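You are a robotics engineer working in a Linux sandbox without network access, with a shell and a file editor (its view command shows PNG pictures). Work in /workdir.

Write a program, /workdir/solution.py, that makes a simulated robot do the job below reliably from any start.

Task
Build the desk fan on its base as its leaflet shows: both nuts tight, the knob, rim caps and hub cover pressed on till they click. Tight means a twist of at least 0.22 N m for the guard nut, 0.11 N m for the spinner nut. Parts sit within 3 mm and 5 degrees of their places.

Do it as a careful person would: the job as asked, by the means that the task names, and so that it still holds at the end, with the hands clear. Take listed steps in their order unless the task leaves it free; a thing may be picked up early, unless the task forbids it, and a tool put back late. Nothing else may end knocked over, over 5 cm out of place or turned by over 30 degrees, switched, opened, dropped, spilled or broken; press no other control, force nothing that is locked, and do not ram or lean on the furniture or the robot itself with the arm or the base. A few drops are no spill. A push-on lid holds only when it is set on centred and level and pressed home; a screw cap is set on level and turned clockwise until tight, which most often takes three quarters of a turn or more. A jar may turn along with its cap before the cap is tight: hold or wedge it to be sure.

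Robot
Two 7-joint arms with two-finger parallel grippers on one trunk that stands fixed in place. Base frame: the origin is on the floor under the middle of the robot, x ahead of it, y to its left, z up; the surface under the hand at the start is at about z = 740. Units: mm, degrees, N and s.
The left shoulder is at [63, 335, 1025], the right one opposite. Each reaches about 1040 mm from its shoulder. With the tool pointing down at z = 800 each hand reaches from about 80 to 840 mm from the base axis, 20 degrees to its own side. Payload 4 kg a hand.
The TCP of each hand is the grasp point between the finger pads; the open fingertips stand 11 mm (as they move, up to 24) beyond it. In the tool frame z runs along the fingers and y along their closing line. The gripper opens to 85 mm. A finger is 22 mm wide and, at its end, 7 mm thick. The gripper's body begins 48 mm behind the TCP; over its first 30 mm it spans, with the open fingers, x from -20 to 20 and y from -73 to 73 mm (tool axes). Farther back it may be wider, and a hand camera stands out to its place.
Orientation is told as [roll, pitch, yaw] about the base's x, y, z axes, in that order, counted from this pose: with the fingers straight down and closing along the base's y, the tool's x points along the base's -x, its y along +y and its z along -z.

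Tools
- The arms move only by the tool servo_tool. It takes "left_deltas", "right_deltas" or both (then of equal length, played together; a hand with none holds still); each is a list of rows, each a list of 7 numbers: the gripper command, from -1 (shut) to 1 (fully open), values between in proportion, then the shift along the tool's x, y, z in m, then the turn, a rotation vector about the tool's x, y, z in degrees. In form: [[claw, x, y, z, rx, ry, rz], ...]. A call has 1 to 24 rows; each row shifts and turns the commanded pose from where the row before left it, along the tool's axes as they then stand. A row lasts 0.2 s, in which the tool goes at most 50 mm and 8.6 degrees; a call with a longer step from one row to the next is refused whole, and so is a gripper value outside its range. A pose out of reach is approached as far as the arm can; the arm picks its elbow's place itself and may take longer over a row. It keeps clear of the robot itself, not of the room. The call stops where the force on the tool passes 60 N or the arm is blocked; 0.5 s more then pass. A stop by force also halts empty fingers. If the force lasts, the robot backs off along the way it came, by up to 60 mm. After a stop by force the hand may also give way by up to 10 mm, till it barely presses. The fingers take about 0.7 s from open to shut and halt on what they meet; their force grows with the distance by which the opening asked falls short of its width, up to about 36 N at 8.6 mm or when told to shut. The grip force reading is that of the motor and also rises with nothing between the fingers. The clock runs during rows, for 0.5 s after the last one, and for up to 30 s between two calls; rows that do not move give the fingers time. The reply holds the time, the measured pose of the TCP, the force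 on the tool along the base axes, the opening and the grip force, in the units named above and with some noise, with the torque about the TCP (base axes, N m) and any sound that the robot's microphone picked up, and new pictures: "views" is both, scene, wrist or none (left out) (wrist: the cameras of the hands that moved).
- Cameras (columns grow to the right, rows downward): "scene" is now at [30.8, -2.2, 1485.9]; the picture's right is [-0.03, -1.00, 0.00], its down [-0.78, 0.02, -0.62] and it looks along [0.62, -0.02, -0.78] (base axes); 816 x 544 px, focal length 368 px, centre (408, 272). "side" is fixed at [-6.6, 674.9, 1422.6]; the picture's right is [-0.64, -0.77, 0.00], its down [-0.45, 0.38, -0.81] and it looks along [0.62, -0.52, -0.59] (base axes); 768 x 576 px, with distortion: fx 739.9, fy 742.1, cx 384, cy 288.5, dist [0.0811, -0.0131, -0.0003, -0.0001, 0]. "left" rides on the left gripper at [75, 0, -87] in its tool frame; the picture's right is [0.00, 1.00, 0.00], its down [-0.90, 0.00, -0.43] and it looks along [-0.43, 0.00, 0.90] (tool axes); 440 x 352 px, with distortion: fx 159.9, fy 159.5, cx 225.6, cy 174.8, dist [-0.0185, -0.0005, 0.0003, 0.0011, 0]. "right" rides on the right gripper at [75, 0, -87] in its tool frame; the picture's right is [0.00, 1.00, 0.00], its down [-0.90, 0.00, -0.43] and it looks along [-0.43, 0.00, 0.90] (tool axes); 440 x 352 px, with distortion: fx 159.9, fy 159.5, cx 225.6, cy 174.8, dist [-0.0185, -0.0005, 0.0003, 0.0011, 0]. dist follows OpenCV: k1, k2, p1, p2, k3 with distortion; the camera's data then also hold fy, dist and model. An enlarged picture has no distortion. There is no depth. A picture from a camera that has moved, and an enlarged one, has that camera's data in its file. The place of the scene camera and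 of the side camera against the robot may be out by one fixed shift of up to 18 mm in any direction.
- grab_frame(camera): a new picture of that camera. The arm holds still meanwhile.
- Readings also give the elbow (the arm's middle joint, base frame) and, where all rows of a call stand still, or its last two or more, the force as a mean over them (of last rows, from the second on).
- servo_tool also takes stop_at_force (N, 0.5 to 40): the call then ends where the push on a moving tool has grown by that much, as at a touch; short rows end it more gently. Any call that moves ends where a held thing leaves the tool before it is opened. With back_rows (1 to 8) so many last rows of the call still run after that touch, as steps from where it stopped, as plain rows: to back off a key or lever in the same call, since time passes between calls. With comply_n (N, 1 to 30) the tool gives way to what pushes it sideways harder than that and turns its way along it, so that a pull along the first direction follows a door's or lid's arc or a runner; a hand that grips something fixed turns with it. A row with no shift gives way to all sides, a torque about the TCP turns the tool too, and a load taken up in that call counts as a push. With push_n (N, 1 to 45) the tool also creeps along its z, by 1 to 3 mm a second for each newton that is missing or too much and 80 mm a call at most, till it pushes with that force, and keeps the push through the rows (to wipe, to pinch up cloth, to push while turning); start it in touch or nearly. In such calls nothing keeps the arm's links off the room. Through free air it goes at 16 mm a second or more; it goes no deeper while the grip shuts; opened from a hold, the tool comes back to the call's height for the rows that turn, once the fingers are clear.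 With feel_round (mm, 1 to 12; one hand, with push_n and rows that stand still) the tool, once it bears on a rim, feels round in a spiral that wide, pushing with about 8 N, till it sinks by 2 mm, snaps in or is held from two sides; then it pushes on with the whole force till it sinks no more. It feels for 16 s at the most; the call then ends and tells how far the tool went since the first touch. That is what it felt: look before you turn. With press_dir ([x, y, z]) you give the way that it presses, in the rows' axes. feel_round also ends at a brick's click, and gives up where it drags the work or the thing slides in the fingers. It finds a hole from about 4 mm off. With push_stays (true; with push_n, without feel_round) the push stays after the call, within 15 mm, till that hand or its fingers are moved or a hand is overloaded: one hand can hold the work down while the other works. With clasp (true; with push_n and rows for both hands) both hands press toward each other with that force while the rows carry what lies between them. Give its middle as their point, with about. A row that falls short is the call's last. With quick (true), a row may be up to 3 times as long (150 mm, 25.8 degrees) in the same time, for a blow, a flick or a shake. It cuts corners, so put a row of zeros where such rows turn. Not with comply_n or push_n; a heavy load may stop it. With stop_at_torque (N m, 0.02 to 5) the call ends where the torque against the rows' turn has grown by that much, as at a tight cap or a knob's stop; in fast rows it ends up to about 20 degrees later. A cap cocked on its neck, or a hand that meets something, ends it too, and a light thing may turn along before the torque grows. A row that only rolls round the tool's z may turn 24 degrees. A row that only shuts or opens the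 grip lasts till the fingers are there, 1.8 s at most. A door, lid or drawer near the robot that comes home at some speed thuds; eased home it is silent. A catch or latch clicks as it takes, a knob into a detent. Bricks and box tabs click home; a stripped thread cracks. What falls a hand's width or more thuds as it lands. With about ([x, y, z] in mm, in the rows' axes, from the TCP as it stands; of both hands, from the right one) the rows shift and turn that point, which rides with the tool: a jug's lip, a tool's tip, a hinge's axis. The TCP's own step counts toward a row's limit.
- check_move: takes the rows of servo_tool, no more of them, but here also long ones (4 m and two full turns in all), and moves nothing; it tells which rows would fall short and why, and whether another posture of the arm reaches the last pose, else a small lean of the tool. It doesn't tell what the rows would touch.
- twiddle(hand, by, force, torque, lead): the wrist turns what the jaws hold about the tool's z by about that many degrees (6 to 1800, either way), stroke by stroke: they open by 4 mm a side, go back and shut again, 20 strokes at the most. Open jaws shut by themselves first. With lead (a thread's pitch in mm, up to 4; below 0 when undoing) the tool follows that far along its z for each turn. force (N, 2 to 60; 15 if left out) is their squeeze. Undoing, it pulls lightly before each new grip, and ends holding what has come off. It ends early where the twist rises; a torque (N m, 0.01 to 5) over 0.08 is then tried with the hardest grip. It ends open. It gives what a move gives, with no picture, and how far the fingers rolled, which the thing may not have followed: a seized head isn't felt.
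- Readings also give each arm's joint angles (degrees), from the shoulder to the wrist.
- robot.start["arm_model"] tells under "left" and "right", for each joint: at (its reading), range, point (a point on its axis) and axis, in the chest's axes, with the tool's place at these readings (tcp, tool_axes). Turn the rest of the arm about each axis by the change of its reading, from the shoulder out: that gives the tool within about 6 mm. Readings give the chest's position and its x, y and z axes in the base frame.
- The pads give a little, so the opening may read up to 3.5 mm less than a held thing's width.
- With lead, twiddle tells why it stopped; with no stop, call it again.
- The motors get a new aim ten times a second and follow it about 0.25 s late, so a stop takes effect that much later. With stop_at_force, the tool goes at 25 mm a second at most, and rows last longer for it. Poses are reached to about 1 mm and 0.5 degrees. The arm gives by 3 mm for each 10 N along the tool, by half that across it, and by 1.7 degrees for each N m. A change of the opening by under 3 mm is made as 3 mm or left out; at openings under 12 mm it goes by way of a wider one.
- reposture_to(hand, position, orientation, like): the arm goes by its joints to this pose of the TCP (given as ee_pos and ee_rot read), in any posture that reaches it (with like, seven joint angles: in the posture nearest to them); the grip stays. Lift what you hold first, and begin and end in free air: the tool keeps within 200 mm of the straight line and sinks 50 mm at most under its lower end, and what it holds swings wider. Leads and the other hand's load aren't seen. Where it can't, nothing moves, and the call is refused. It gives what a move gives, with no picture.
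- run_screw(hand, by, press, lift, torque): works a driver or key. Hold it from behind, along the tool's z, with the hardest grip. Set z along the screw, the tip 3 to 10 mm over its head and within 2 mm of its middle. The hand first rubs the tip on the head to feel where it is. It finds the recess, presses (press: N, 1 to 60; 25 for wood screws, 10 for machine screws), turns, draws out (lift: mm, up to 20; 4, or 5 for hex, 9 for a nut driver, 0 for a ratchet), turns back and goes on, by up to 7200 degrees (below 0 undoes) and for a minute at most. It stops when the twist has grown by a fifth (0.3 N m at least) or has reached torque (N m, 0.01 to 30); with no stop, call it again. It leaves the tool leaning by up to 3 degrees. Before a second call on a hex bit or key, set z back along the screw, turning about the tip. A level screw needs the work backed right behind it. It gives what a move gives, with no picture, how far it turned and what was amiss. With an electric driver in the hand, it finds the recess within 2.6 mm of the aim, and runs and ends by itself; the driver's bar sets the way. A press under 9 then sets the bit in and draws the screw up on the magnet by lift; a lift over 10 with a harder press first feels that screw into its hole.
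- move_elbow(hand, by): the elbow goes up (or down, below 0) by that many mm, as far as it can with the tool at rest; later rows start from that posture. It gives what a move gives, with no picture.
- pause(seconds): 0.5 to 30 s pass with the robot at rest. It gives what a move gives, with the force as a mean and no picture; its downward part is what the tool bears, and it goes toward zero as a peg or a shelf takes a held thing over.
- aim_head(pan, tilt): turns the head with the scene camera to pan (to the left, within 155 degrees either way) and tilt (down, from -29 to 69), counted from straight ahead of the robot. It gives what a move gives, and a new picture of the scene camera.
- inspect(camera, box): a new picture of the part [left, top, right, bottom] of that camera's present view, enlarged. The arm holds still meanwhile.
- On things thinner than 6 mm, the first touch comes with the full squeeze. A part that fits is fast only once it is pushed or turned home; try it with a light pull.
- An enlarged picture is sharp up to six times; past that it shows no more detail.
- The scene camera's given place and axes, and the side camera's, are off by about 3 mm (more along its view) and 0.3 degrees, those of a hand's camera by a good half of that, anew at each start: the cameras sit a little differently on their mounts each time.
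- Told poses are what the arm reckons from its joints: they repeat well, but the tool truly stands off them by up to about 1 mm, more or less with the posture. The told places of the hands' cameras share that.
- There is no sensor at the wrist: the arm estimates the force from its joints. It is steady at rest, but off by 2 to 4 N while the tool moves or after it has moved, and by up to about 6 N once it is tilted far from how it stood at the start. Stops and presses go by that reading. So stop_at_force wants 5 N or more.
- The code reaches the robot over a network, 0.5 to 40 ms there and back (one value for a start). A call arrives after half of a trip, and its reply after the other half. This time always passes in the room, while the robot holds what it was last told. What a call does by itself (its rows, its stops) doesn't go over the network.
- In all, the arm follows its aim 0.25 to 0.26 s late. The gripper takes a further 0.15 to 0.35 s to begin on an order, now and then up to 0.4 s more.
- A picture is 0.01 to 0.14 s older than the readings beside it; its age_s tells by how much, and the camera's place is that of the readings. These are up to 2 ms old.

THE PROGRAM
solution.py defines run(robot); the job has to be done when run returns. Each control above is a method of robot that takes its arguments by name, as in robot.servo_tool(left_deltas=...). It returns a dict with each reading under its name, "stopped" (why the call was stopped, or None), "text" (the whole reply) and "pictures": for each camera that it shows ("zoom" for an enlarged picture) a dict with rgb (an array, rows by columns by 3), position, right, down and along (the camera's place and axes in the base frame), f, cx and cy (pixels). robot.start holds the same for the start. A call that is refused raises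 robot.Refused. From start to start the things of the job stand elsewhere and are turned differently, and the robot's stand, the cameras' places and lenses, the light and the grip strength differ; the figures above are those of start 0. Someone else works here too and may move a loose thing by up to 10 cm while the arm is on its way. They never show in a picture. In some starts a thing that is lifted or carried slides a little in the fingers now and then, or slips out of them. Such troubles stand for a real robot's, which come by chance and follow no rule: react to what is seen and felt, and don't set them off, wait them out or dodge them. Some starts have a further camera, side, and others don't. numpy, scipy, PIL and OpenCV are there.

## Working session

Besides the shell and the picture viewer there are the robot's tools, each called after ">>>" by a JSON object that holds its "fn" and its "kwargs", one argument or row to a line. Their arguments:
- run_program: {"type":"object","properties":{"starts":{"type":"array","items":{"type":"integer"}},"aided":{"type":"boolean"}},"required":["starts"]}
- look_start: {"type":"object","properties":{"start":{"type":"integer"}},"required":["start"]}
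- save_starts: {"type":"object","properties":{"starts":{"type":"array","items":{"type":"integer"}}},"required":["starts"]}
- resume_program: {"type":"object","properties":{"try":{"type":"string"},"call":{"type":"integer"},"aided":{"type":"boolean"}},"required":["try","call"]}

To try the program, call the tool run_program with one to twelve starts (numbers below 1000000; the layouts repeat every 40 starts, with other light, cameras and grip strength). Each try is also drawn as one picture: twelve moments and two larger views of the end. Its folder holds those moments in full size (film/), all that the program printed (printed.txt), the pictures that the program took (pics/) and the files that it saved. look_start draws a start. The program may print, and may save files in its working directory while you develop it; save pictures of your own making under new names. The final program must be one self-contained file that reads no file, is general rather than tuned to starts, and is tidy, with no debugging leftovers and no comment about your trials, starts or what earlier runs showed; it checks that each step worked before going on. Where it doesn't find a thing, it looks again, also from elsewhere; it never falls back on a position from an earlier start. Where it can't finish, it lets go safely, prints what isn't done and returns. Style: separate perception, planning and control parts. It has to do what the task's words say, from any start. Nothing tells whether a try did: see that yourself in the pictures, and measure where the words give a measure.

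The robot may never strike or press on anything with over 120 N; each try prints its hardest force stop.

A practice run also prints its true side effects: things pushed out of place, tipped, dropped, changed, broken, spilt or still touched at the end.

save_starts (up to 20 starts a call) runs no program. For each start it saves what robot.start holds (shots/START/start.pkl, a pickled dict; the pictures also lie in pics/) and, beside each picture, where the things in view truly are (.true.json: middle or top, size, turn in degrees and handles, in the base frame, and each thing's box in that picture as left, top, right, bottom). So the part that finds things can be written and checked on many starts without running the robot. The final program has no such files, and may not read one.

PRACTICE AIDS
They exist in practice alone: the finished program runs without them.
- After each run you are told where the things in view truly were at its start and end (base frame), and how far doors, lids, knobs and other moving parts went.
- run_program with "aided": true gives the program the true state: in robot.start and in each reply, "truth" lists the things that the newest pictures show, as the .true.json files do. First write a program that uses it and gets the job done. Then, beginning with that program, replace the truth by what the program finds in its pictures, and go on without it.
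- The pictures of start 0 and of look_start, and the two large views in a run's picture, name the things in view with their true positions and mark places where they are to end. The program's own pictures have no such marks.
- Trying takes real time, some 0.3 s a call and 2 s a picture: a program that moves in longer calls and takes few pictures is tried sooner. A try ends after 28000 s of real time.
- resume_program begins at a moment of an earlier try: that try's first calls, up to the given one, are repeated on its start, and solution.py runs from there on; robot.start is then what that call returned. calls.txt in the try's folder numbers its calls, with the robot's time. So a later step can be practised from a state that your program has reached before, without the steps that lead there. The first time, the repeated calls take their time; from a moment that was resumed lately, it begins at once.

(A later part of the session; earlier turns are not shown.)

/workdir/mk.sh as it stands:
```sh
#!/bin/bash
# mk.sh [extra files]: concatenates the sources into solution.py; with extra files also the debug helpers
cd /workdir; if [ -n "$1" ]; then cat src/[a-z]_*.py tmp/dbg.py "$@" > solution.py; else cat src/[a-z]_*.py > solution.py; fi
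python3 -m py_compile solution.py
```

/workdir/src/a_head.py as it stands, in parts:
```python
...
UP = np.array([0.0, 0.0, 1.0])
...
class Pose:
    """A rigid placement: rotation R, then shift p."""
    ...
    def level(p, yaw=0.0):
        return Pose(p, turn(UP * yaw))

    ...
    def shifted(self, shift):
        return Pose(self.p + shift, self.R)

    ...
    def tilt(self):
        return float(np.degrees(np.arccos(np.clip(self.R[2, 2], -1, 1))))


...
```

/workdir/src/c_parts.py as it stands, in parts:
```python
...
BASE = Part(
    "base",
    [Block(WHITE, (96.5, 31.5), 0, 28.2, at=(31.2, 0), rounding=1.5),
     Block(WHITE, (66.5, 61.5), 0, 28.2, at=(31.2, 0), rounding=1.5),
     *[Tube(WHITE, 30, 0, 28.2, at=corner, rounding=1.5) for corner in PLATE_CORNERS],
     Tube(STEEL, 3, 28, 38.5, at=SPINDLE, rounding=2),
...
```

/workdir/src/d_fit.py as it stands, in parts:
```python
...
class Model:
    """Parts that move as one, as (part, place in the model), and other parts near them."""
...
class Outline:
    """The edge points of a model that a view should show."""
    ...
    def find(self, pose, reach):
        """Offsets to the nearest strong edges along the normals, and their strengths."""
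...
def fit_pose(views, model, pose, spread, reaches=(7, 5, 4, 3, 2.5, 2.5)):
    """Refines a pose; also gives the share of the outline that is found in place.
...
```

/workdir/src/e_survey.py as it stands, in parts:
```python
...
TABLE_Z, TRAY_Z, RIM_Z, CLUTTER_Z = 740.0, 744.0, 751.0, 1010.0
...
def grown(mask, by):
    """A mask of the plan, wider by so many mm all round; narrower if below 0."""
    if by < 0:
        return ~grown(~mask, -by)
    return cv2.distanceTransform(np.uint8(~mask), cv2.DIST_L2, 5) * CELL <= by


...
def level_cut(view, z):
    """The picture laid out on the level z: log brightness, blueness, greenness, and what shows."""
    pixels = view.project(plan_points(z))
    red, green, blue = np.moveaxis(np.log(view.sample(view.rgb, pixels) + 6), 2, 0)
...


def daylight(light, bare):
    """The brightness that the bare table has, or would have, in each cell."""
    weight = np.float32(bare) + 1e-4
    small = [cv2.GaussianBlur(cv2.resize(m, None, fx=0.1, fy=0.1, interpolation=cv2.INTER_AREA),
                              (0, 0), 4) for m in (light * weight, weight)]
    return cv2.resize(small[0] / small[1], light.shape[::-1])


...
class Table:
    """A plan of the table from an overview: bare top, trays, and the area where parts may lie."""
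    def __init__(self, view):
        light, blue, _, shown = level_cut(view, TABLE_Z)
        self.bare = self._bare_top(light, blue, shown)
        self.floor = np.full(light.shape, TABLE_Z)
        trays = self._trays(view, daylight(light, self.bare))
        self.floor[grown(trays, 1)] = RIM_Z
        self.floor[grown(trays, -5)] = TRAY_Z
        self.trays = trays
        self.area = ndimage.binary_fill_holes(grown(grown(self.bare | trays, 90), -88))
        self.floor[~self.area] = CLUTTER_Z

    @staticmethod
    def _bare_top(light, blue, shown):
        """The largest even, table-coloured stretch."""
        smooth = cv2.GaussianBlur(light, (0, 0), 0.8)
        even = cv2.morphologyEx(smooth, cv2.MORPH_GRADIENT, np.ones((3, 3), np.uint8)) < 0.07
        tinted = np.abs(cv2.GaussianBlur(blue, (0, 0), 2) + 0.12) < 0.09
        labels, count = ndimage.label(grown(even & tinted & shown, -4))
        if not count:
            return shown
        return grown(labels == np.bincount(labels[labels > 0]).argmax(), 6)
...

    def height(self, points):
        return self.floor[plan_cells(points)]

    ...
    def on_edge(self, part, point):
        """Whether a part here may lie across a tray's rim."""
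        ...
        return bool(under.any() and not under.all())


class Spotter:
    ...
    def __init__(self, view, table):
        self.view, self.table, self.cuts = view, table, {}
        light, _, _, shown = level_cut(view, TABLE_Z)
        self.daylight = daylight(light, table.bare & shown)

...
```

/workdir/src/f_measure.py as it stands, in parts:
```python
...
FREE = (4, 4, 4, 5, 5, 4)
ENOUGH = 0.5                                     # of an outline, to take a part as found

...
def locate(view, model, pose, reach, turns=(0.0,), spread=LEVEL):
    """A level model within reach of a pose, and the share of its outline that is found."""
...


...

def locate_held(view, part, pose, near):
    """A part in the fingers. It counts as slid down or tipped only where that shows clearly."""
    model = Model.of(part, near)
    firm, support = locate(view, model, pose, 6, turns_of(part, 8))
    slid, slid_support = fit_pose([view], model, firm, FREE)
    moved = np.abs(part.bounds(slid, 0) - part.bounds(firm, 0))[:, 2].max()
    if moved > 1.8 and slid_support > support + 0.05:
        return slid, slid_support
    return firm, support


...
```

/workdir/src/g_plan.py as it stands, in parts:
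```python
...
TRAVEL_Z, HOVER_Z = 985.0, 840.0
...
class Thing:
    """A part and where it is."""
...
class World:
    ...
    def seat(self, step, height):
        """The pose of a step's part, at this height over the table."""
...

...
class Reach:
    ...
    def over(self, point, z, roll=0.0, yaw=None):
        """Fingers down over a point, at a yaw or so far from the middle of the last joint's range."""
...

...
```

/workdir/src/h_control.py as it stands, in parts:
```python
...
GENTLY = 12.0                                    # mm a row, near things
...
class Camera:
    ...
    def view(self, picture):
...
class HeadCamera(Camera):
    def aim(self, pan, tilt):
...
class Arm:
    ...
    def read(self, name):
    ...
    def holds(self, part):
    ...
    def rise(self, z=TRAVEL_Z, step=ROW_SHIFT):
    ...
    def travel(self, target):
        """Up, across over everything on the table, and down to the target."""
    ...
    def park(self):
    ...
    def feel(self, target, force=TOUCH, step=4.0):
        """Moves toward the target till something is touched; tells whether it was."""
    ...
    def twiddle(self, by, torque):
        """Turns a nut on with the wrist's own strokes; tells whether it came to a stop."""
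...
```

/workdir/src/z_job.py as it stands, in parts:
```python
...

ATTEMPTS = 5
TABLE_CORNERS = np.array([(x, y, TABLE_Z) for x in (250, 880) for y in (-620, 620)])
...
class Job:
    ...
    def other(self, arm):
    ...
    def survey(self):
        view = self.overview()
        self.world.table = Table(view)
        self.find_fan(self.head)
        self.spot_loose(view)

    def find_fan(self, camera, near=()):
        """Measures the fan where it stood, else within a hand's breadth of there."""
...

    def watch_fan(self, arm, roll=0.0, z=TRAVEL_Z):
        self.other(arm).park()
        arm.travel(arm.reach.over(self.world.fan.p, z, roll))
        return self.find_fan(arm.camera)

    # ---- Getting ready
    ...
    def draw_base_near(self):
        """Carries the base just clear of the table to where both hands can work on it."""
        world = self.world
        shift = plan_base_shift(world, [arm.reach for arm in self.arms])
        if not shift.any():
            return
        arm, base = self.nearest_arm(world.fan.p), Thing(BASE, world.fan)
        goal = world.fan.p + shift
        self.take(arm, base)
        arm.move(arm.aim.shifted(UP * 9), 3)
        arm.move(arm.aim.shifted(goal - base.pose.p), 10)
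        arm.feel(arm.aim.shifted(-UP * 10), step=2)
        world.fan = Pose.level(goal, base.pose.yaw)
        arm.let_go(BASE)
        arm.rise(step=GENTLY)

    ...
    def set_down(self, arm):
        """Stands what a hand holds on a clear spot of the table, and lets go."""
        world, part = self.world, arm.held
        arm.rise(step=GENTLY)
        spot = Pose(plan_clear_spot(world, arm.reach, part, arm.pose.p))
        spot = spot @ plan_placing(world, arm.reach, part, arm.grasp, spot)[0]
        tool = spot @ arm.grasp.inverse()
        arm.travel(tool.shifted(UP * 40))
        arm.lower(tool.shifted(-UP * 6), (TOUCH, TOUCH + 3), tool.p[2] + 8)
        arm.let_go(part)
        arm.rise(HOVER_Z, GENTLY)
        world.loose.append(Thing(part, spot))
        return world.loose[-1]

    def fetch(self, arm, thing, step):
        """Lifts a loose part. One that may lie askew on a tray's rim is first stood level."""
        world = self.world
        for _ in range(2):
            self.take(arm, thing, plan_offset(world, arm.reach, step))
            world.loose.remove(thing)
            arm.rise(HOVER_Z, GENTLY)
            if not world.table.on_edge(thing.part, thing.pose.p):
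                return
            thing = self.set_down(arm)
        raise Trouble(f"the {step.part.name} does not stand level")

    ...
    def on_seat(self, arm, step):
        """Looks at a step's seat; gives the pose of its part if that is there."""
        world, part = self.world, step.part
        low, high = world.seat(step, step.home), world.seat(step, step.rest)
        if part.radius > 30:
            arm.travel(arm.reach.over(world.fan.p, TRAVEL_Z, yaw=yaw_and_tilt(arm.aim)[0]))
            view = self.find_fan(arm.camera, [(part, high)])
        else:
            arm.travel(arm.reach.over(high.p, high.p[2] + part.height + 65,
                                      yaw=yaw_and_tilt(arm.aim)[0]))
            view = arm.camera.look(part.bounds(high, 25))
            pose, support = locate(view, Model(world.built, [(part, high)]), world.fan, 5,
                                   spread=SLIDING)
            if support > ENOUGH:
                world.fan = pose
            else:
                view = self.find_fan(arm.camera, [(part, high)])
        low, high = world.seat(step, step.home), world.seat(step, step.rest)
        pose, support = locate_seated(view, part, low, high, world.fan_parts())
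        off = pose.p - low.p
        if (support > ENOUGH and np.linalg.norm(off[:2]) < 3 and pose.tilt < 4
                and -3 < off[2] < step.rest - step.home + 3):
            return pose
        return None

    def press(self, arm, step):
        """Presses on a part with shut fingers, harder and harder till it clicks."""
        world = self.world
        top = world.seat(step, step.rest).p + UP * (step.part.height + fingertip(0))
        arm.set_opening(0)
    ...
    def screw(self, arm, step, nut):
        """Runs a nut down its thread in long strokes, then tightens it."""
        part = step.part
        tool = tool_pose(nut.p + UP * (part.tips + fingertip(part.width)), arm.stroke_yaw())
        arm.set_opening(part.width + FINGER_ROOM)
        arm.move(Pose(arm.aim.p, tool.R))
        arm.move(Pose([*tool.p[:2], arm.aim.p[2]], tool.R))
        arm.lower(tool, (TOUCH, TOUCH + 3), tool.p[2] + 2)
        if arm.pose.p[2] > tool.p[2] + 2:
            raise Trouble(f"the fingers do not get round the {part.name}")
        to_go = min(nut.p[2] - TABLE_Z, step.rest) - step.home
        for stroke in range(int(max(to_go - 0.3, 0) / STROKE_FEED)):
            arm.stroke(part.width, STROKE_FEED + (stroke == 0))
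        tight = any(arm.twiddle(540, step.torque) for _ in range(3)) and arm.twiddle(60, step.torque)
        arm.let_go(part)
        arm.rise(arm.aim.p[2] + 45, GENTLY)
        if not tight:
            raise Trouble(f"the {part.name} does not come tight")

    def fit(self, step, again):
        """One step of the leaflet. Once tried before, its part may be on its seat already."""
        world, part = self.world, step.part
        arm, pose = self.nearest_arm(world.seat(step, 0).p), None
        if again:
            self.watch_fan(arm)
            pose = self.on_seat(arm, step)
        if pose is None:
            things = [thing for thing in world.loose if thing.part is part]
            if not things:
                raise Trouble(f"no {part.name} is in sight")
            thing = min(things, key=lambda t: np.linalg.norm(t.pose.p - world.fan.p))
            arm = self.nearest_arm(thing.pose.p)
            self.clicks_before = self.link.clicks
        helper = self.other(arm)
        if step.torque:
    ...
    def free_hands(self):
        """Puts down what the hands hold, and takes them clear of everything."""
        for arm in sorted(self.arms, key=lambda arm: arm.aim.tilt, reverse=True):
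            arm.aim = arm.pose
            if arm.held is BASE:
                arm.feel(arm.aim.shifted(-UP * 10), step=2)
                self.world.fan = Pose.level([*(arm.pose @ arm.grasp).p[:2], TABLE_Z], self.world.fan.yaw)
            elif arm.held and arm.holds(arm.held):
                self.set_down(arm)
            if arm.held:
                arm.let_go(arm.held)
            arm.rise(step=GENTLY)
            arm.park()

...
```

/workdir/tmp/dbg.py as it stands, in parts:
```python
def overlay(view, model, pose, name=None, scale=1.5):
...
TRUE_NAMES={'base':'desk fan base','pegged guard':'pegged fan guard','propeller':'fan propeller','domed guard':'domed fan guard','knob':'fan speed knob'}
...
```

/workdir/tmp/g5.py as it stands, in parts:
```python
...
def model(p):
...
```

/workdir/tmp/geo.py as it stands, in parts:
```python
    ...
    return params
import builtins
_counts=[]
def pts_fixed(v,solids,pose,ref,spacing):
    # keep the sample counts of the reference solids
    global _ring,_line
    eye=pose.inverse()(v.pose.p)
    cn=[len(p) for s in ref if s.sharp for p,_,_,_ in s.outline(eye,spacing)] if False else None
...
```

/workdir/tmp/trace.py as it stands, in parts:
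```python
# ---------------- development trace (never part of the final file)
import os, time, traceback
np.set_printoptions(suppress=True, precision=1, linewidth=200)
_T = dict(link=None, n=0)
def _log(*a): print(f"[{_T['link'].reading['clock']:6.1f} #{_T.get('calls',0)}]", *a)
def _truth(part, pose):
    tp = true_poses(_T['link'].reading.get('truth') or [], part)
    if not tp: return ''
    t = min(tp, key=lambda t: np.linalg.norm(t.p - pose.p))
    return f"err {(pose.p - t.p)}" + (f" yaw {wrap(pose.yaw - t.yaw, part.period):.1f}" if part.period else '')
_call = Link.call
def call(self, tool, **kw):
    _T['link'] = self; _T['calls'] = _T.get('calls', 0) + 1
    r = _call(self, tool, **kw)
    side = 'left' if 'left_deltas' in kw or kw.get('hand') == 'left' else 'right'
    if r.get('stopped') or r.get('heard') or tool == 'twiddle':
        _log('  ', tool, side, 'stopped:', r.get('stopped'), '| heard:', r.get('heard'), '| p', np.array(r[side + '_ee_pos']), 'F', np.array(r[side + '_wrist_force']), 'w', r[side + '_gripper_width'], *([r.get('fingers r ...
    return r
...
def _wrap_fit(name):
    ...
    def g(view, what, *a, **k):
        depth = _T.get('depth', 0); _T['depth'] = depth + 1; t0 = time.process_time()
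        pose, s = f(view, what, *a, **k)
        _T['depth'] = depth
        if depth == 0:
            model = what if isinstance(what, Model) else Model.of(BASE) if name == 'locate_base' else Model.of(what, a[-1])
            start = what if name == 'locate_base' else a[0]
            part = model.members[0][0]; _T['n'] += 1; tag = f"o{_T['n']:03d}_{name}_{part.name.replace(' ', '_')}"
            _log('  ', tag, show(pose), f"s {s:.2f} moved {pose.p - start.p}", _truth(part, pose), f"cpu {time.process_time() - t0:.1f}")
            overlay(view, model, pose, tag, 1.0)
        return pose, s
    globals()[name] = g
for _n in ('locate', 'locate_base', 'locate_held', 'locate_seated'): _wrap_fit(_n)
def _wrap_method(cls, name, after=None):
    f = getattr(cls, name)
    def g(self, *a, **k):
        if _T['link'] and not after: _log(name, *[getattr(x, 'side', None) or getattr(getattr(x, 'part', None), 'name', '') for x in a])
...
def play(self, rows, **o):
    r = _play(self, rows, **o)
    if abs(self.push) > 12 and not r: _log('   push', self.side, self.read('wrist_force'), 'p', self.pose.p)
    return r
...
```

```bash
cd /workdir && sed -n '/steady/,$p' runs/024_start0/printed.txt | cut -c1-220 | head -40
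```

```text
[  48.4 #21] steady right
       servo_tool R force [ 1.4 -0.1  0.1] [ 329.7 -479.9 1050.2] [([479.0, 19.0, 818.0], -82.0)]
       servo_tool R force [ 0.3 -0.9 -0.1] [509.4  24.1 984.9] [([479.0, 19.0, 818.0], -82.0)]
[  54.9 #24]    o004_locate_base [509.4  25.4 740. ] yaw -171.9 tilt 0.0 s 0.93 moved [-0.6  1.7 -0. ] err [-0.3  2.1  0. ] yaw 0.1 cpu 0.1
       servo_tool R force [ 0.6  2.6 -0.1] [414.3 -45.  984.9] [([479.0, 19.0, 818.0], -82.0)]
       servo_tool R force [1.  2.2 1.5] [414.3 -44.4 816.7] [([479.0, 19.0, 818.0], -82.0)]
[  67.1 #27]    servo_tool right stopped: stopped in row 15 (right hand): the force on the tool changed by as much as was asked; the commanded pose now lies on the row's line, as far along as the tool got | heard: None |
       servo_tool R force [ 0.3 -0.6  5.4] [413.9 -44.5 792.5] [([479.0, 19.0, 818.0], -82.0)]
[  67.1 #27]    lowered right touch True at [-0.3  0.4  9.6] F [ 0.3 -0.6  5.4] foot 
       servo_tool R force [ 0.   0.1 14.4] [413.9 -44.6 792.2] [([479.0, 19.0, 818.0], -82.0)]
[  69.2 #28]    push right [ 0.   0.1 14.4] p [413.9 -44.6 792.2]
ft_elbow: [64.9, 337.0, 1446.1]
right_ee_pos: [413.9, -44.6, 792.2]
right_ee_rot: [36.5, 18.5, -30.7]
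right_wrist_force: [0.0, 0.1, 14.4]
right_mean force: [-0.07, 0.04, 13.68]
right_still pressing with: 15
right_wrist_torque: [-0.27, 0.09, -0.3]
right_gripper_width: 0.0
right_grip_force: 28.7
right_joint angles: [-19.6, 56.5, -50.3, 126.2, -22.4, -4.1, 156.6]
right_elbow: [384.9, -454.0, 1260.7]
right joints allow a turn about the tool's z of: [360.0, -120.0]
chest position: [-0.1, -0.0, 1024.7]
chest axes: [[1.0, 0.0, 0.0002], [0.0, 1.0, 0.0], [-0.0002, 0.0, 1.0]]
head pan, tilt: [0.1, 53.0]
       servo_tool R force [ 0.   0.2 14.3] [413.9 -44.5 792.2] [([479.0, 19.0, 818.0], -82.0)]
       servo_tool R force [ 0.1  0.  14.2] [413.9 -44.5 792.2] [([479.0, 19.0, 818.0], -82.0)]
[  79.6 #31]    servo_tool left stopped: stopped in row 10 (left hand): the force on the tool changed by as much as was asked; the commanded pose now lies on the row's line, as far along as the tool got | heard: None | p
       servo_tool R force [ 0.   0.  14.3] [413.9 -44.5 792.2] [([479.0, 19.0, 818.0], -82.0)]
       servo_tool R force [ 0.1  0.2 14.2] [413.9 -44.5 792.2] [([479.0, 19.0, 818.0], -82.0)]
[  81.3 #32] take left base
       servo_tool R force [ 0.   0.1 14.2] [413.9 -44.5 792.2] [([479.0, 19.0, 818.0], -82.0)]
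       servo_tool R force [ 0.   0.  14.4] [413.9 -44.5 792.2] [([479.0, 19.0, 818.0], -82.0)]
       servo_tool R force [ 0.1  0.  14.2] [413.9 -44.5 792.2] [([479.0, 19.0, 818.0], -82.0)]
[  86.8 #35]    (move repeated) left [509.4  25.3 945. ] wrist -43
[  86.8 #36]    o005_locate_base [509.2  23.8 740. ] yaw -171.6 tilt 0.0 s 0.94 moved [-0.1 -1.5  0. ] err [-0.5  0.5  0. ] yaw 0.4 cpu 0.1
       servo_tool R force [ 0.1  0.1 14.2] [413.9 -44.5 792.2] [([479.0, 19.0, 818.0], -82.0)]
       servo_tool R force [ 0.1  0.  14.2] [413.9 -44.5 792.2] [([479.0, 19.0, 818.0], -82.0)]
[  92.4 #38]    lowered left touch False at [-0.1  0.5 -0.3] F [ 0.5 -0.8  3.4] foot 
```

```bash
cd /workdir; cd runs/020_start1/pics; ls *scene.png | tr '\n' ' '; f=$(ls *scene.png | tail -4); python3 ../../../tmp/mont.py ../../../tmp/m.png 2 0.7 $f
```

```text
000_scene.png 006_scene.png 111_scene.png 162_scene.png 170_scene.png 178_scene.png 
```

View /workdir/tmp/m.png

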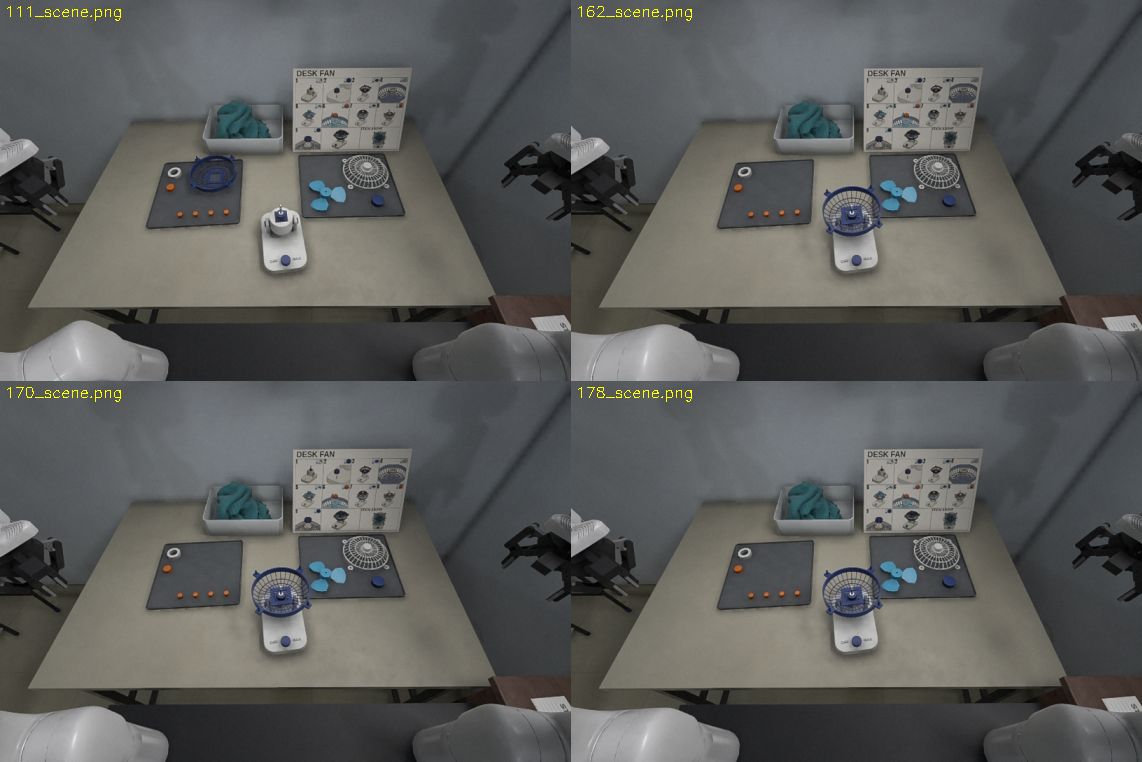

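```bash
cd /workdir && python3 - <<'EOF'
p='/workdir/src/e_survey.py'; s=open(p).read()
old=s[s.index("    @staticmethod\n    def _bare_top"):s.index("    @staticmethod\n    def _trays")]
s=s.replace(old,"")
s=s.replace("def daylight(light, bare):",'''def bare_top(light, blue, shown):
    """The largest even, table-coloured stretch."""
    smooth = cv2.GaussianBlur(light, (0, 0), 0.8)
    even = cv2.morphologyEx(smooth, cv2.MORPH_GRADIENT, np.ones((3, 3), np.uint8)) < 0.07
    tinted = np.abs(cv2.GaussianBlur(blue, (0, 0), 2) + 0.12) < 0.09
    labels, count = ndimage.label(grown(even & tinted & shown, -4))
    if not count:
        return shown
    return grown(labels == np.bincount(labels[labels > 0]).argmax(), 6)


def daylight(light, bare):''')
s=s.replace("self._bare_top(","bare_top(")
s=s.replace('''        light, _, _, shown = level_cut(view, TABLE_Z)
        self.daylight = daylight(light, table.bare & shown)''','''        light, blue, _, shown = level_cut(view, TABLE_Z)
        self.daylight = daylight(light, bare_top(light, blue, shown & table.area))''')
s=s.replace('''    def height(self, points):''','''    def covers(self, other):
        """Whether this plan misses nothing of another, so that it can take its place."""
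        return (self.trays.sum() > 0.93 * other.trays.sum()
                and self.area.sum() > 0.93 * other.area.sum())

    def height(self, points):''')
open(p,'w').write(s)

p='/workdir/src/f_measure.py'; s=open(p).read()
s=s.replace("    if moved > 1.8 and slid_support","    if part.period and moved > 1.8 and slid_support")
s=s.replace('''def locate_held(''','''def locate_turned(view, model, pose):
    """A model that may have turned any way about its own upright axis."""
    def score(yaw):
        turned = Pose.level(pose.p, yaw)
        outline = Outline(view, model, turned, spacing=8)
        if not len(outline.points):
            return 0.0
        offsets, strength = outline.find(turned, 5)
        return (strength * (np.abs(offsets) < 4)).mean()

    yaw = max(pose.yaw + np.arange(0, 360, 3), key=score)
    return max((locate(view, model, Pose.level(pose.p, yaw + quarter), 3, (-2, -1, 0, 1, 2))
                for quarter in range(0, 360, 90)), key=lambda fit: fit[1])


def locate_held(''')
s=s.replace("ENOUGH = 0.5 ","ENOUGH = 0.48")
open(p,'w').write(s)

p='/workdir/src/z_job.py'; s=open(p).read()
s=s.replace("ATTEMPTS = 5","ATTEMPTS = 8")
s=s.replace('''        self.world.table = Table(view)
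        self.find_fan(self.head)
''','''        table = Table(view)
        if table.covers(self.world.table):
            self.world.table = table
        self.find_fan(self.head)
''')
s=s.replace('''    def watch_fan(self, arm, roll=0.0, z=TRAVEL_Z):
        self.other(arm).park()
        arm.travel(arm.reach.over(self.world.fan.p, z, roll))
        return self.find_fan(arm.camera)
''','''    def watch_fan(self, arm):
        self.other(arm).park()
        arm.travel(arm.reach.over(self.world.fan.p, TRAVEL_Z))
        return self.find_fan(arm.camera)
''')
s=s.replace('''            if not world.table.on_edge(thing.part, thing.pose.p):
                return''','''            if thing.pose.p[2] < RIM_Z and not world.table.on_edge(thing.part, thing.pose.p):
                return''')
s=s.replace('''        """Lifts a loose part. One that may lie askew on a tray's rim is first stood level."""''','''        """Lifts a loose part. One that may lie askew on something is first stood level."""''')
s=s.replace('''            arm.rise(HOVER_Z, GENTLY)
            if thing.pose''','''            arm.rise(max(HOVER_Z, arm.aim.p[2] + 60), GENTLY)
            if thing.pose''')
s=s.replace('''            return pose
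        return None

    def press''','''            return pose
        if support > ENOUGH and part.period:
            world.loose = [thing for thing in world.loose if thing.part is not part]
            world.loose.append(Thing(part, pose))
        return None

    def press''')
s=s.replace('''        """Looks at a step's seat; gives the pose of its part if that is there."""''','''        """The pose of a step's part if it is on its seat. A guard askew there counts as loose."""''')
s=s.replace('''        tight = any(arm.twiddle(540, step.torque) for _ in range(3)) and arm.twiddle(60, step.torque)
''','''        stops = 0
        for _ in range(5):
            if stops < 2:
                stops += arm.twiddle(90 if stops else 540, step.torque)
''').replace("        if not tight:\n","        if stops < 2:\n")
s=s.replace('''            self.watch_fan(arm)
            pose = self.on_seat(arm, step)
''','''            view = self.watch_fan(arm)
            world.fan, _ = locate_turned(view, Model(world.built), world.fan)
            pose = self.on_seat(arm, step)
''')
s=s.replace('''                arm.feel(arm.aim.shifted(-UP * 10), step=2)
                self.world.fan = Pose.level([*(arm.pose @ arm.grasp).p[:2], TABLE_Z], self.world.fan.yaw)
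''','''                if arm.holds(BASE):
                    arm.feel(arm.aim.shifted(-UP * 10), step=2)
                base = arm.pose @ arm.grasp
                self.world.fan = Pose.level([*base.p[:2], TABLE_Z], base.yaw)
''')
s=s.replace('''            arm.aim = arm.pose
            if arm.held is BASE''','''            if arm.held is BASE''')
open(p,'w').write(s)

p='/workdir/tmp/trace.py'; s=open(p).read()
s=s.replace('''def _log(*a): print(f"[{_T['link'].reading['clock']:6.1f} #{_T.get('calls',0)}]", *a)''','''import builtins
_F = open('trace.txt', 'w', buffering=1)
def _log(*a): builtins.print(f"[{_T['link'].reading['clock']:6.1f} #{_T.get('calls',0)}]", *a, file=_F)
def print(*a):
    _log('>>>', *a)
    if not str(a[0]).startswith('Fitted'): builtins.print(str(a[0])[:110])''')
s=s.replace('''    return f"err {(pose.p - t.p)}"''','''    tilt = [u['tilt'] for u in _T['link'].reading['truth'] if u['name'] == TRUE_NAMES.get(part.name, part.name) and np.linalg.norm(np.array(u['centre'][:2]) - t.p[:2]) < 40]
    return f"err {(pose.p - t.p)}" + (f" TRUETILT {tilt[0]}" if tilt and tilt[0] else '')''')
s=s.replace("""'stopped:', r.get('stopped'), '| heard:', r.get('heard'), '| p'""","""'touch' if 'as much as was asked' in str(r.get('stopped')) else str(r.get('stopped'))[:90], r.get('heard') or '', '| p'""")
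s=s.replace("('locate', 'locate_base', 'locate_held', 'locate_seated')","('locate', 'locate_base', 'locate_held', 'locate_seated', 'locate_turned')")
s=s.replace("""            overlay(view, model, pose, tag, 1.0)
""","""            overlay(view, model, pose, tag, 1.0)
            if name == 'locate_held':
                fp, fs = fit_pose([view], model, pose, FREE); _log('      free', fp.p - pose.p, f"tilt {fp.tilt:.1f} s {fs:.2f}")
            pickle.dump(dict(name=name, picture=view.picture, pose=(view.pose.p, view.pose.R), gains=view.rgb.sum((0, 1)) / view.picture['rgb'].sum((0, 1)), start=(start.p, start.R), fit=(pose.p, pose.R), support=s,
                members=[(q.name, l.p, l.R) for q, l in model.members], near=[(q.name, l.p, l.R) for q, l in model.near], hand=[(h.p, h.R) for _, h in view.screens], truth=_T['link'].reading.get('truth'),
                widths=[_T['link'].reading[k + '_gripper_width'] for k in ('left', 'right')], tools=[_T['link'].reading[k + '_ee_pos'] for k in ('left', 'right')]) | dict(picture={k: v for k, v in view.picture.items() if k != 'rgb'}, png=cv2.imencode('.jpg', view.picture['rgb'], [cv2.IMWRITE_JPEG_QUALITY, 96])[1]), open(tag + '.pkl', 'wb'))
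""")
s=s.replace("import os, time, traceback","import os, time, traceback, pickle")
s=s.replace("    if abs(self.push) > 12 and not r:","    if abs(self.push) > 12 and not r and not o.get('push_stays') and len(rows) > 2 and not getattr(self, 'held', None) is BASE:")
open(p,'w').write(s)
EOF
./mk.sh tmp/trace.py; df -h /workdir | tail -1; du -sh runs
```

```text
/dev/vda        252G  2.0G   80G   3% /
382M	runs
```

>>> {"fn": "run_program", "kwargs": {
  "starts": [0,1,3,4,5,6,7,8],
  "aided": true
}}

```text
start 0: the program ran to its end; ended at 988 s after 454 calls; force stops 0; side effects: none; picture: runs/025_start0/film.png
truly, at the start (base frame, mm): desk fan base middle [599.0, 59.0, 818.0], turned -82.0 degrees; pegged fan guard middle [623.0, 307.0, 770.0], turned -82.0 degrees; fan propeller middle [545.0, -171.0, 757.0], turned -91.0 degrees; domed fan guard middle [640.0, -323.0, 767.0], turned -91.0 degrees; guard nut middle [657.0, 453.0, 750.0], turned -82.0 degrees; spinner nut middle [587.0, 443.0, 751.0], turned -82.0 degrees; rim cap middle [480.0, 371.0, 751.0], turned -82.0 degrees; rim cap middle [487.0, 322.0, 751.0], turned -82.0 degrees; rim cap middle [495.0, 273.0, 751.0], turned -82.0 degrees; rim cap middle [502.0, 223.0, 751.0], turned -82.0 degrees; hub cover middle [711.0, -127.0, 752.0], turned -105.0 degrees; fan speed knob middle [474.0, 429.0, 752.0], turned 113.0 degrees; fan nuts tray middle [587.0, 342.0, 745.0], turned -82.0 degrees; fan blade tray middle [599.0, -250.0, 745.0], turned -91.0 degrees; teal t-shirt middle [864.0, 193.0, 788.0], its own corners (two of the hem, then the upper outer ends) [[770.0, 184.0, 749.0], [874.0, 212.0, 746.0], [783.0, 64.0, 756.0], [795.0, 252.0, 745.0]], the middle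 of its top edge [974.0, 160.0, 749.0], 12% lying open; laundry tub middle [872.0, 170.0, 782.0], turned -90.0 degrees
truly, at the end (base frame, mm): desk fan base middle [479.0, 20.0, 818.0], turned -81.0 degrees; pegged fan guard middle [509.0, 25.0, 866.0], turned -81.0 degrees; fan propeller middle [511.0, 17.0, 874.0], turned -75.0 degrees; domed fan guard middle [510.0, 25.0, 899.0], turned -81.0 degrees; guard nut middle [509.0, 25.0, 851.0], turned -125.0 degrees; spinner nut middle [509.0, 25.0, 895.0], turned -136.0 degrees; rim cap middle [480.0, 371.0, 751.0], turned -82.0 degrees; rim cap middle [680.0, 159.0, 747.0], turned -38.0 degrees; rim cap middle [582.0, -29.0, 890.0], turned -107.0 degrees; rim cap middle [456.0, -48.0, 890.0], turned 160.0 degrees; hub cover middle [711.0, -127.0, 752.0], turned -105.0 degrees; fan speed knob middle [406.0, 9.0, 776.0], turned 72.0 degrees; stock card middle [90.0, -567.0, 851.0], turned -176.0 degrees; fan nuts tray middle [587.0, 342.0, 745.0], turned -82.0 degrees
Trouble: the rim cap is not on its seat.
Trouble: the rim cap is not where it was.
Trouble: the rim cap does not click.
Trouble: the rim cap is not where it was.
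Trouble: the rim cap is not where it was.
Trouble: the rim cap does not click.
Trouble: the rim cap is not where it was.
Trouble: the rim cap does not go onto its seat.
Not done: rim cap, rim cap, rim cap, hub cover.

start 1: the program ran to its end; ended at 291 s after 179 calls; force stops 0; side effects: dfan rear is still touched; picture: runs/025_start1/film.png
truly, at the start (base frame, mm): desk fan base middle [611.0, 68.0, 818.0], turned -83.0 degrees; pegged fan guard middle [619.0, 277.0, 770.0], turned -87.0 degrees; fan propeller middle [561.0, -136.0, 757.0], turned -89.0 degrees; domed fan guard middle [662.0, -283.0, 767.0], turned -89.0 degrees; guard nut middle [665.0, 420.0, 750.0], turned -87.0 degrees; spinner nut middle [596.0, 416.0, 751.0], turned -87.0 degrees; rim cap middle [482.0, 354.0, 751.0], turned -87.0 degrees; rim cap middle [485.0, 304.0, 751.0], turned -87.0 degrees; rim cap middle [488.0, 254.0, 751.0], turned -87.0 degrees; rim cap middle [490.0, 204.0, 751.0], turned -87.0 degrees; hub cover middle [533.0, -302.0, 752.0], turned 40.0 degrees; fan speed knob middle [492.0, 528.0, 748.0], turned -92.0 degrees; fan nuts tray middle [586.0, 315.0, 745.0], turned -87.0 degrees; fan blade tray middle [617.0, -212.0, 745.0], turned -89.0 degrees
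truly, at the end (base frame, mm): desk fan base middle [389.0, 19.0, 818.0], turned -83.0 degrees; pegged fan guard middle [438.0, -73.0, 980.0], turned -81.0 degrees; fan propeller middle [561.0, -136.0, 757.0], turned -89.0 degrees; domed fan guard middle [662.0, -283.0, 767.0], turned -89.0 degrees; guard nut middle [665.0, 420.0, 750.0], turned -87.0 degrees; spinner nut middle [596.0, 416.0, 751.0], turned -87.0 degrees; rim cap middle [482.0, 354.0, 751.0], turned -87.0 degrees; rim cap middle [485.0, 304.0, 751.0], turned -87.0 degrees; rim cap middle [488.0, 254.0, 751.0], turned -87.0 degrees; rim cap middle [490.0, 204.0, 751.0], turned -87.0 degrees; hub cover middle [533.0, -302.0, 752.0], turned 40.0 degrees; fan speed knob middle [316.0, 10.0, 776.0], turned -163.0 degrees; stock card middle [90.0, -567.0, 851.0], turned -176.0 degrees; fan blade tray middle [617.0, -212.0, 745.0], turned -89.0 degrees; fan nuts tray middle [586.0, 315.0, 745.0], turned -87.0 degrees
Trouble: the knob does not go onto its seat.
Trouble: the left arm does not reach [397. -28. 985.].
Trouble: the left arm does not reach [ 340. -100.  985.].
Trouble: the left arm does not reach [ 340. -100.  985.].
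Trouble: the left arm does not reach [ 340. -100.  985.].
Trouble: the left arm does not reach [ 340. -100.  985.].
Trouble: the left arm does not reach [ 340. -100.  985.].
Trouble: the left arm does not reach [ 340. -100.  985.].
Trouble: the left arm does not reach [ 340. -100.  985.].
Not done: pegged guard, guard nut, propeller, spinner nut, domed guard, rim cap, rim cap, rim cap, rim cap, hu
Trouble in taking the hands clear: the left arm does not reach [ 340. -100.  985.].
Trouble in taking the hands clear: the left arm does not reach [ 340. -100.  985.].
Trouble in taking the hands clear: the left arm does not reach [ 340. -100.  985.].

start 3: the program ran to its end; ended at 805 s after 370 calls; force stops 0; side effects: none; picture: runs/025_start3/film.png
truly, at the start (base frame, mm): desk fan base middle [720.0, -22.0, 818.0], turned 101.0 degrees; pegged fan guard middle [741.0, 185.0, 770.0], turned -90.0 degrees; fan propeller middle [640.0, -247.0, 757.0], turned -89.0 degrees; domed fan guard middle [739.0, -395.0, 767.0], turned -89.0 degrees; guard nut middle [796.0, 325.0, 750.0], turned -90.0 degrees; spinner nut middle [726.0, 325.0, 751.0], turned -90.0 degrees; rim cap middle [609.0, 270.0, 751.0], turned -90.0 degrees; rim cap middle [609.0, 220.0, 751.0], turned -90.0 degrees; rim cap middle [609.0, 170.0, 751.0], turned -90.0 degrees; rim cap middle [609.0, 120.0, 751.0], turned -90.0 degrees; hub cover middle [583.0, -416.0, 752.0], turned 76.0 degrees; fan speed knob middle [637.0, 416.0, 748.0], turned -131.0 degrees
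truly, at the end (base frame, mm): desk fan base middle [533.0, -29.0, 818.0], turned 101.0 degrees; pegged fan guard middle [502.0, -36.0, 866.0], turned -78.0 degrees; fan propeller middle [506.0, -42.0, 874.0], turned -58.0 degrees; domed fan guard middle [502.0, -35.0, 899.0], turned -78.0 degrees; guard nut middle [502.0, -36.0, 851.0], turned -125.0 degrees; spinner nut middle [502.0, -36.0, 895.0], turned -111.0 degrees; rim cap middle [577.0, -85.0, 890.0], turned -112.0 degrees; rim cap middle [452.0, -111.0, 890.0], turned 157.0 degrees; rim cap middle [427.0, 14.0, 890.0], turned -105.0 degrees; rim cap middle [551.0, 39.0, 890.0], turned -10.0 degrees; hub cover middle [502.0, -35.0, 919.0], turned 114.0 degrees; fan speed knob middle [605.0, -15.0, 776.0], turned -162.0 degrees; stock card middle [190.0, -667.0, 851.0], turned -176.0 degrees

start 4: the program ran to its end; ended at 1234 s after 574 calls; force stops 0; side effects: none; picture: runs/025_start4/film.png
truly, at the start (base frame, mm): desk fan base middle [633.0, 71.0, 818.0], turned -78.0 degrees; pegged fan guard middle [621.0, 281.0, 770.0], turned -90.0 degrees; fan propeller middle [533.0, -135.0, 757.0], turned -78.0 degrees; domed fan guard middle [635.0, -308.0, 767.0], turned -89.0 degrees; guard nut middle [675.0, 421.0, 750.0], turned -90.0 degrees; spinner nut middle [605.0, 421.0, 751.0], turned -90.0 degrees; rim cap middle [488.0, 365.0, 751.0], turned -90.0 degrees; rim cap middle [489.0, 315.0, 751.0], turned -90.0 degrees; rim cap middle [489.0, 265.0, 751.0], turned -90.0 degrees; rim cap middle [489.0, 215.0, 751.0], turned -90.0 degrees; hub cover middle [509.0, -356.0, 752.0], turned 177.0 degrees; fan speed knob middle [474.0, 527.0, 748.0], turned 132.0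 degrees; fan blade tray middle [591.0, -236.0, 745.0], turned -89.0 degrees; fan nuts tray middle [591.0, 321.0, 745.0], turned -90.0 degrees; desk fan leaflet middle [863.0, -219.0, 873.0], turned -92.0 degrees
truly, at the end (base frame, mm): desk fan base middle [381.0, 31.0, 818.0], turned -77.0 degrees; pegged fan guard middle [410.0, 38.0, 866.0], turned -77.0 degrees; fan propeller middle [415.0, 31.0, 874.0], turned -63.0 degrees; domed fan guard middle [410.0, 38.0, 899.0], turned -77.0 degrees; guard nut middle [411.0, 38.0, 851.0], turned 174.0 degrees; spinner nut middle [411.0, 38.0, 895.0], turned -153.0 degrees; rim cap middle [334.0, 86.0, 890.0], turned -119.0 degrees; rim cap middle [458.0, 114.0, 890.0], turned -35.0 degrees; rim cap middle [487.0, -10.0, 890.0], turned -108.0 degrees; rim cap middle [363.0, -38.0, 890.0], turned 150.0 degrees; hub cover middle [538.0, -140.0, 752.0], turned 159.0 degrees; fan speed knob middle [308.0, 14.0, 776.0], turned 66.0 degrees; stock card middle [90.0, -567.0, 851.0], turned -176.0 degrees; fan nuts tray middle [591.0, 321.0, 745.0], turned -90.0 degrees
Trouble: the propeller is not seen in the fingers.
Trouble: the right arm does not reach [410.  38. 985.].
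Trouble: the right arm does not reach [411.  38. 985.].
Trouble: the right arm does not reach [410.  38. 985.].
Trouble: the right arm does not reach [410.  37. 985.].
Trouble: the right arm does not reach [410.  38. 985.].
Trouble: the right arm does not reach [410.  38. 985.].
Trouble: the fingers did not get the hub cover.
Trouble: the right arm does not reach [411.  38. 985.].
Not done: hub cover.

start 5: the program ran to its end; ended at 796 s after 368 calls; force stops 0; side effects: none; picture: runs/025_start5/film.png
truly, at the start (base frame, mm): desk fan base middle [679.0, 15.0, 818.0], turned 103.0 degrees; pegged fan guard middle [709.0, 267.0, 770.0], turned -87.0 degrees; fan propeller middle [654.0, -214.0, 757.0], turned -97.0 degrees; domed fan guard middle [734.0, -374.0, 767.0], turned -97.0 degrees; guard nut middle [757.0, 409.0, 750.0], turned -87.0 degrees; spinner nut middle [687.0, 406.0, 751.0], turned -87.0 degrees; rim cap middle [573.0, 345.0, 751.0], turned -87.0 degrees; rim cap middle [576.0, 295.0, 751.0], turned -87.0 degrees; rim cap middle [578.0, 245.0, 751.0], turned -87.0 degrees; rim cap middle [581.0, 195.0, 751.0], turned -87.0 degrees; hub cover middle [621.0, -348.0, 752.0], turned 175.0 degrees; fan speed knob middle [581.0, 431.0, 752.0], turned 43.0 degrees; fan nuts tray middle [677.0, 305.0, 745.0], turned -87.0 degrees
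truly, at the end (base frame, mm): desk fan base middle [561.0, 7.0, 818.0], turned 103.0 degrees; pegged fan guard middle [530.0, 0.0, 866.0], turned -77.0 degrees; fan propeller middle [534.0, -7.0, 874.0], turned -63.0 degrees; domed fan guard middle [531.0, 1.0, 899.0], turned -77.0 degrees; guard nut middle [531.0, 0.0, 851.0], turned -125.0 degrees; spinner nut middle [531.0, 0.0, 895.0], turned -121.0 degrees; rim cap middle [607.0, -48.0, 890.0], turned -115.0 degrees; rim cap middle [483.0, -76.0, 890.0], turned 149.0 degrees; rim cap middle [454.0, 48.0, 890.0], turned -100.0 degrees; rim cap middle [578.0, 76.0, 890.0], turned -15.0 degrees; hub cover middle [531.0, 1.0, 919.0], turned -151.0 degrees; fan speed knob middle [633.0, 24.0, 776.0], turned -89.0 degrees; stock card middle [190.0, -617.0, 851.0], turned -176.0 degrees

start 6: the program ran to its end; ended at 840 s after 374 calls; force stops 0; side effects: none; picture: runs/025_start6/film.png
truly, at the start (base frame, mm): desk fan base middle [691.0, 31.0, 818.0], turned 82.0 degrees; pegged fan guard middle [691.0, 235.0, 770.0], turned -90.0 degrees; fan propeller middle [612.0, -182.0, 757.0], turned -90.0 degrees; domed fan guard middle [709.0, -332.0, 767.0], turned -90.0 degrees; guard nut middle [746.0, 375.0, 750.0], turned -90.0 degrees; spinner nut middle [676.0, 375.0, 751.0], turned -90.0 degrees; rim cap middle [559.0, 320.0, 751.0], turned -90.0 degrees; rim cap middle [559.0, 270.0, 751.0], turned -90.0 degrees; rim cap middle [559.0, 220.0, 751.0], turned -90.0 degrees; rim cap middle [559.0, 170.0, 751.0], turned -90.0 degrees; hub cover middle [576.0, -366.0, 752.0], turned -118.0 degrees; fan speed knob middle [572.0, 466.0, 748.0], turned -60.0 degrees; fan nuts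 tray middle [661.0, 275.0, 745.0], turned -90.0 degrees; fan blade tray middle [666.0, -260.0, 745.0], turned -90.0 degrees
truly, at the end (base frame, mm): desk fan base middle [509.0, -11.0, 818.0], turned 82.0 degrees; pegged fan guard middle [478.0, -7.0, 866.0], turned -98.0 degrees; fan propeller middle [480.0, -14.0, 874.0], turned -73.0 degrees; domed fan guard middle [478.0, -6.0, 899.0], turned -8.0 degrees; guard nut middle [479.0, -7.0, 851.0], turned -123.0 degrees; spinner nut middle [479.0, -7.0, 895.0], turned -135.0 degrees; rim cap middle [533.0, -79.0, 890.0], turned -140.0 degrees; rim cap middle [407.0, -61.0, 890.0], turned -46.0 degrees; rim cap middle [424.0, 65.0, 890.0], turned -128.0 degrees; rim cap middle [550.0, 48.0, 890.0], turned -42.0 degrees; hub cover middle [478.0, -6.0, 919.0], turned -82.0 degrees; fan speed knob middle [583.0, -21.0, 776.0], turned -110.0 degrees; stock card middle [140.0, -617.0, 851.0], turned -176.0 degrees

start 7: the program ran to its end; ended at 839 s after 378 calls; force stops 0; side effects: none; picture: runs/025_start7/film.png
truly, at the start (base frame, mm): desk fan base middle [592.0, 62.0, 818.0], turned -89.0 degrees; pegged fan guard middle [641.0, 285.0, 770.0], turned -90.0 degrees; fan propeller middle [542.0, -139.0, 757.0], turned -86.0 degrees; domed fan guard middle [651.0, -281.0, 767.0], turned -86.0 degrees; guard nut middle [696.0, 425.0, 750.0], turned -90.0 degrees; spinner nut middle [626.0, 425.0, 751.0], turned -90.0 degrees; rim cap middle [509.0, 370.0, 751.0], turned -90.0 degrees; rim cap middle [509.0, 320.0, 751.0], turned -90.0 degrees; rim cap middle [509.0, 270.0, 751.0], turned -90.0 degrees; rim cap middle [509.0, 220.0, 751.0], turned -90.0 degrees; hub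 cover middle [505.0, -264.0, 752.0], turned 127.0 degrees; fan speed knob middle [552.0, 515.0, 748.0], turned 99.0 degrees; fan blade tray middle [603.0, -212.0, 745.0], turned -86.0 degrees; desk fan leaflet middle [876.0, -247.0, 873.0], turned -88.0 degrees; fan nuts tray middle [611.0, 325.0, 745.0], turned -90.0 degrees
truly, at the end (base frame, mm): desk fan base middle [411.0, 26.0, 818.0], turned -88.0 degrees; pegged fan guard middle [442.0, 27.0, 866.0], turned -88.0 degrees; fan propeller middle [446.0, 21.0, 874.0], turned -61.0 degrees; domed fan guard middle [442.0, 28.0, 899.0], turned -88.0 degrees; guard nut middle [442.0, 28.0, 851.0], turned 166.0 degrees; spinner nut middle [442.0, 28.0, 895.0], turned -148.0 degrees; rim cap middle [376.0, 88.0, 890.0], turned -130.0 degrees; rim cap middle [503.0, 93.0, 890.0], turned -43.0 degrees; rim cap middle [508.0, -34.0, 890.0], turned -117.0 degrees; rim cap middle [381.0, -39.0, 890.0], turned 160.0 degrees; hub cover middle [442.0, 28.0, 919.0], turned 159.0 degrees; fan speed knob middle [337.0, 24.0, 776.0], turned 32.0 degrees; stock card middle [90.0, -567.0, 851.0], turned -176.0 degrees; fan nuts tray middle [611.0, 325.0, 745.0], turned -90.0 degrees

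start 8: the program ran to its end; ended at 773 s after 337 calls; force stops 0; side effects: dfan cap3 is still touched; picture: runs/025_start8/film.png
truly, at the start (base frame, mm): desk fan base middle [531.0, 65.0, 818.0], turned -98.0 degrees; pegged fan guard middle [630.0, 274.0, 770.0], turned -88.0 degrees; fan propeller middle [357.0, -138.0, 753.0], turned -150.0 degrees; domed fan guard middle [630.0, -141.0, 767.0], turned -174.0 degrees; guard nut middle [679.0, 416.0, 750.0], turned -88.0 degrees; spinner nut middle [609.0, 413.0, 751.0], turned -88.0 degrees; rim cap middle [495.0, 354.0, 751.0], turned -88.0 degrees; rim cap middle [497.0, 304.0, 751.0], turned -88.0 degrees; rim cap middle [499.0, 254.0, 751.0], turned -88.0 degrees; rim cap middle [501.0, 204.0, 751.0], turned -88.0 degrees; hub cover middle [493.0, -350.0, 752.0], turned 165.0 degrees; fan speed knob middle [468.0, 437.0, 752.0], turned 53.0 degrees; fan nuts tray middle [598.0, 313.0, 745.0], turned -88.0 degrees; fan blade tray middle [611.0, -205.0, 745.0], turned -90.0 degrees
truly, at the end (base frame, mm): desk fan base middle [345.0, 59.0, 818.0], turned -101.0 degrees; pegged fan guard middle [376.0, 52.0, 866.0], turned -101.0 degrees; fan propeller middle [371.0, 47.0, 874.0], turned -132.0 degrees; domed fan guard middle [376.0, 52.0, 899.0], turned 169.0 degrees; guard nut middle [376.0, 53.0, 851.0], turned -138.0 degrees; spinner nut middle [376.0, 53.0, 895.0], turned -130.0 degrees; rim cap middle [495.0, 354.0, 751.0], turned -88.0 degrees; rim cap middle [497.0, 304.0, 751.0], turned -88.0 degrees; rim cap middle [499.0, 254.0, 751.0], turned -88.0 degrees; rim cap middle [343.0, 2.0, 977.0], turned -57.0 degrees; hub cover middle [493.0, -350.0, 752.0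], turned 165.0 degrees; fan speed knob middle [273.0, 73.0, 776.0], turned -23.0 degrees; stock card middle [90.0, -567.0, 851.0], turned -176.0 degrees; fan blade tray middle [611.0, -205.0, 745.0], turned -90.0 degrees
Trouble: the left arm does not reach [564.  59. 985.].
Trouble: the pegged guard is not on its seat.
Trouble: the domed guard is not where it was.
Trouble: the left arm does not reach [298.   0. 985.].
Trouble: the left arm does not reach [ 278. -136.  985.].
Trouble: the left arm does not reach [ 278. -136.  985.].
Trouble: the left arm does not reach [ 278. -136.  985.].
Trouble: the left arm does not reach [ 278. -136.  985.].
Trouble: the left arm does not reach [ 278. -136.  985.].
Trouble: the left arm does not reach [ 278. -136.  985.].
Trouble: the left arm does not reach [ 278. -136.  985.].
Not done: rim cap, rim cap, rim cap, rim cap, hub cover.
Trouble in taking the hands clear: the left arm does not reach [ 278. -136.  985.].
Trouble in taking the hands clear: the left arm does not reach [ 278. -136.  985.].
Trouble in taking the hands clear: the left arm does not reach [ 278. -136.  985.].
```

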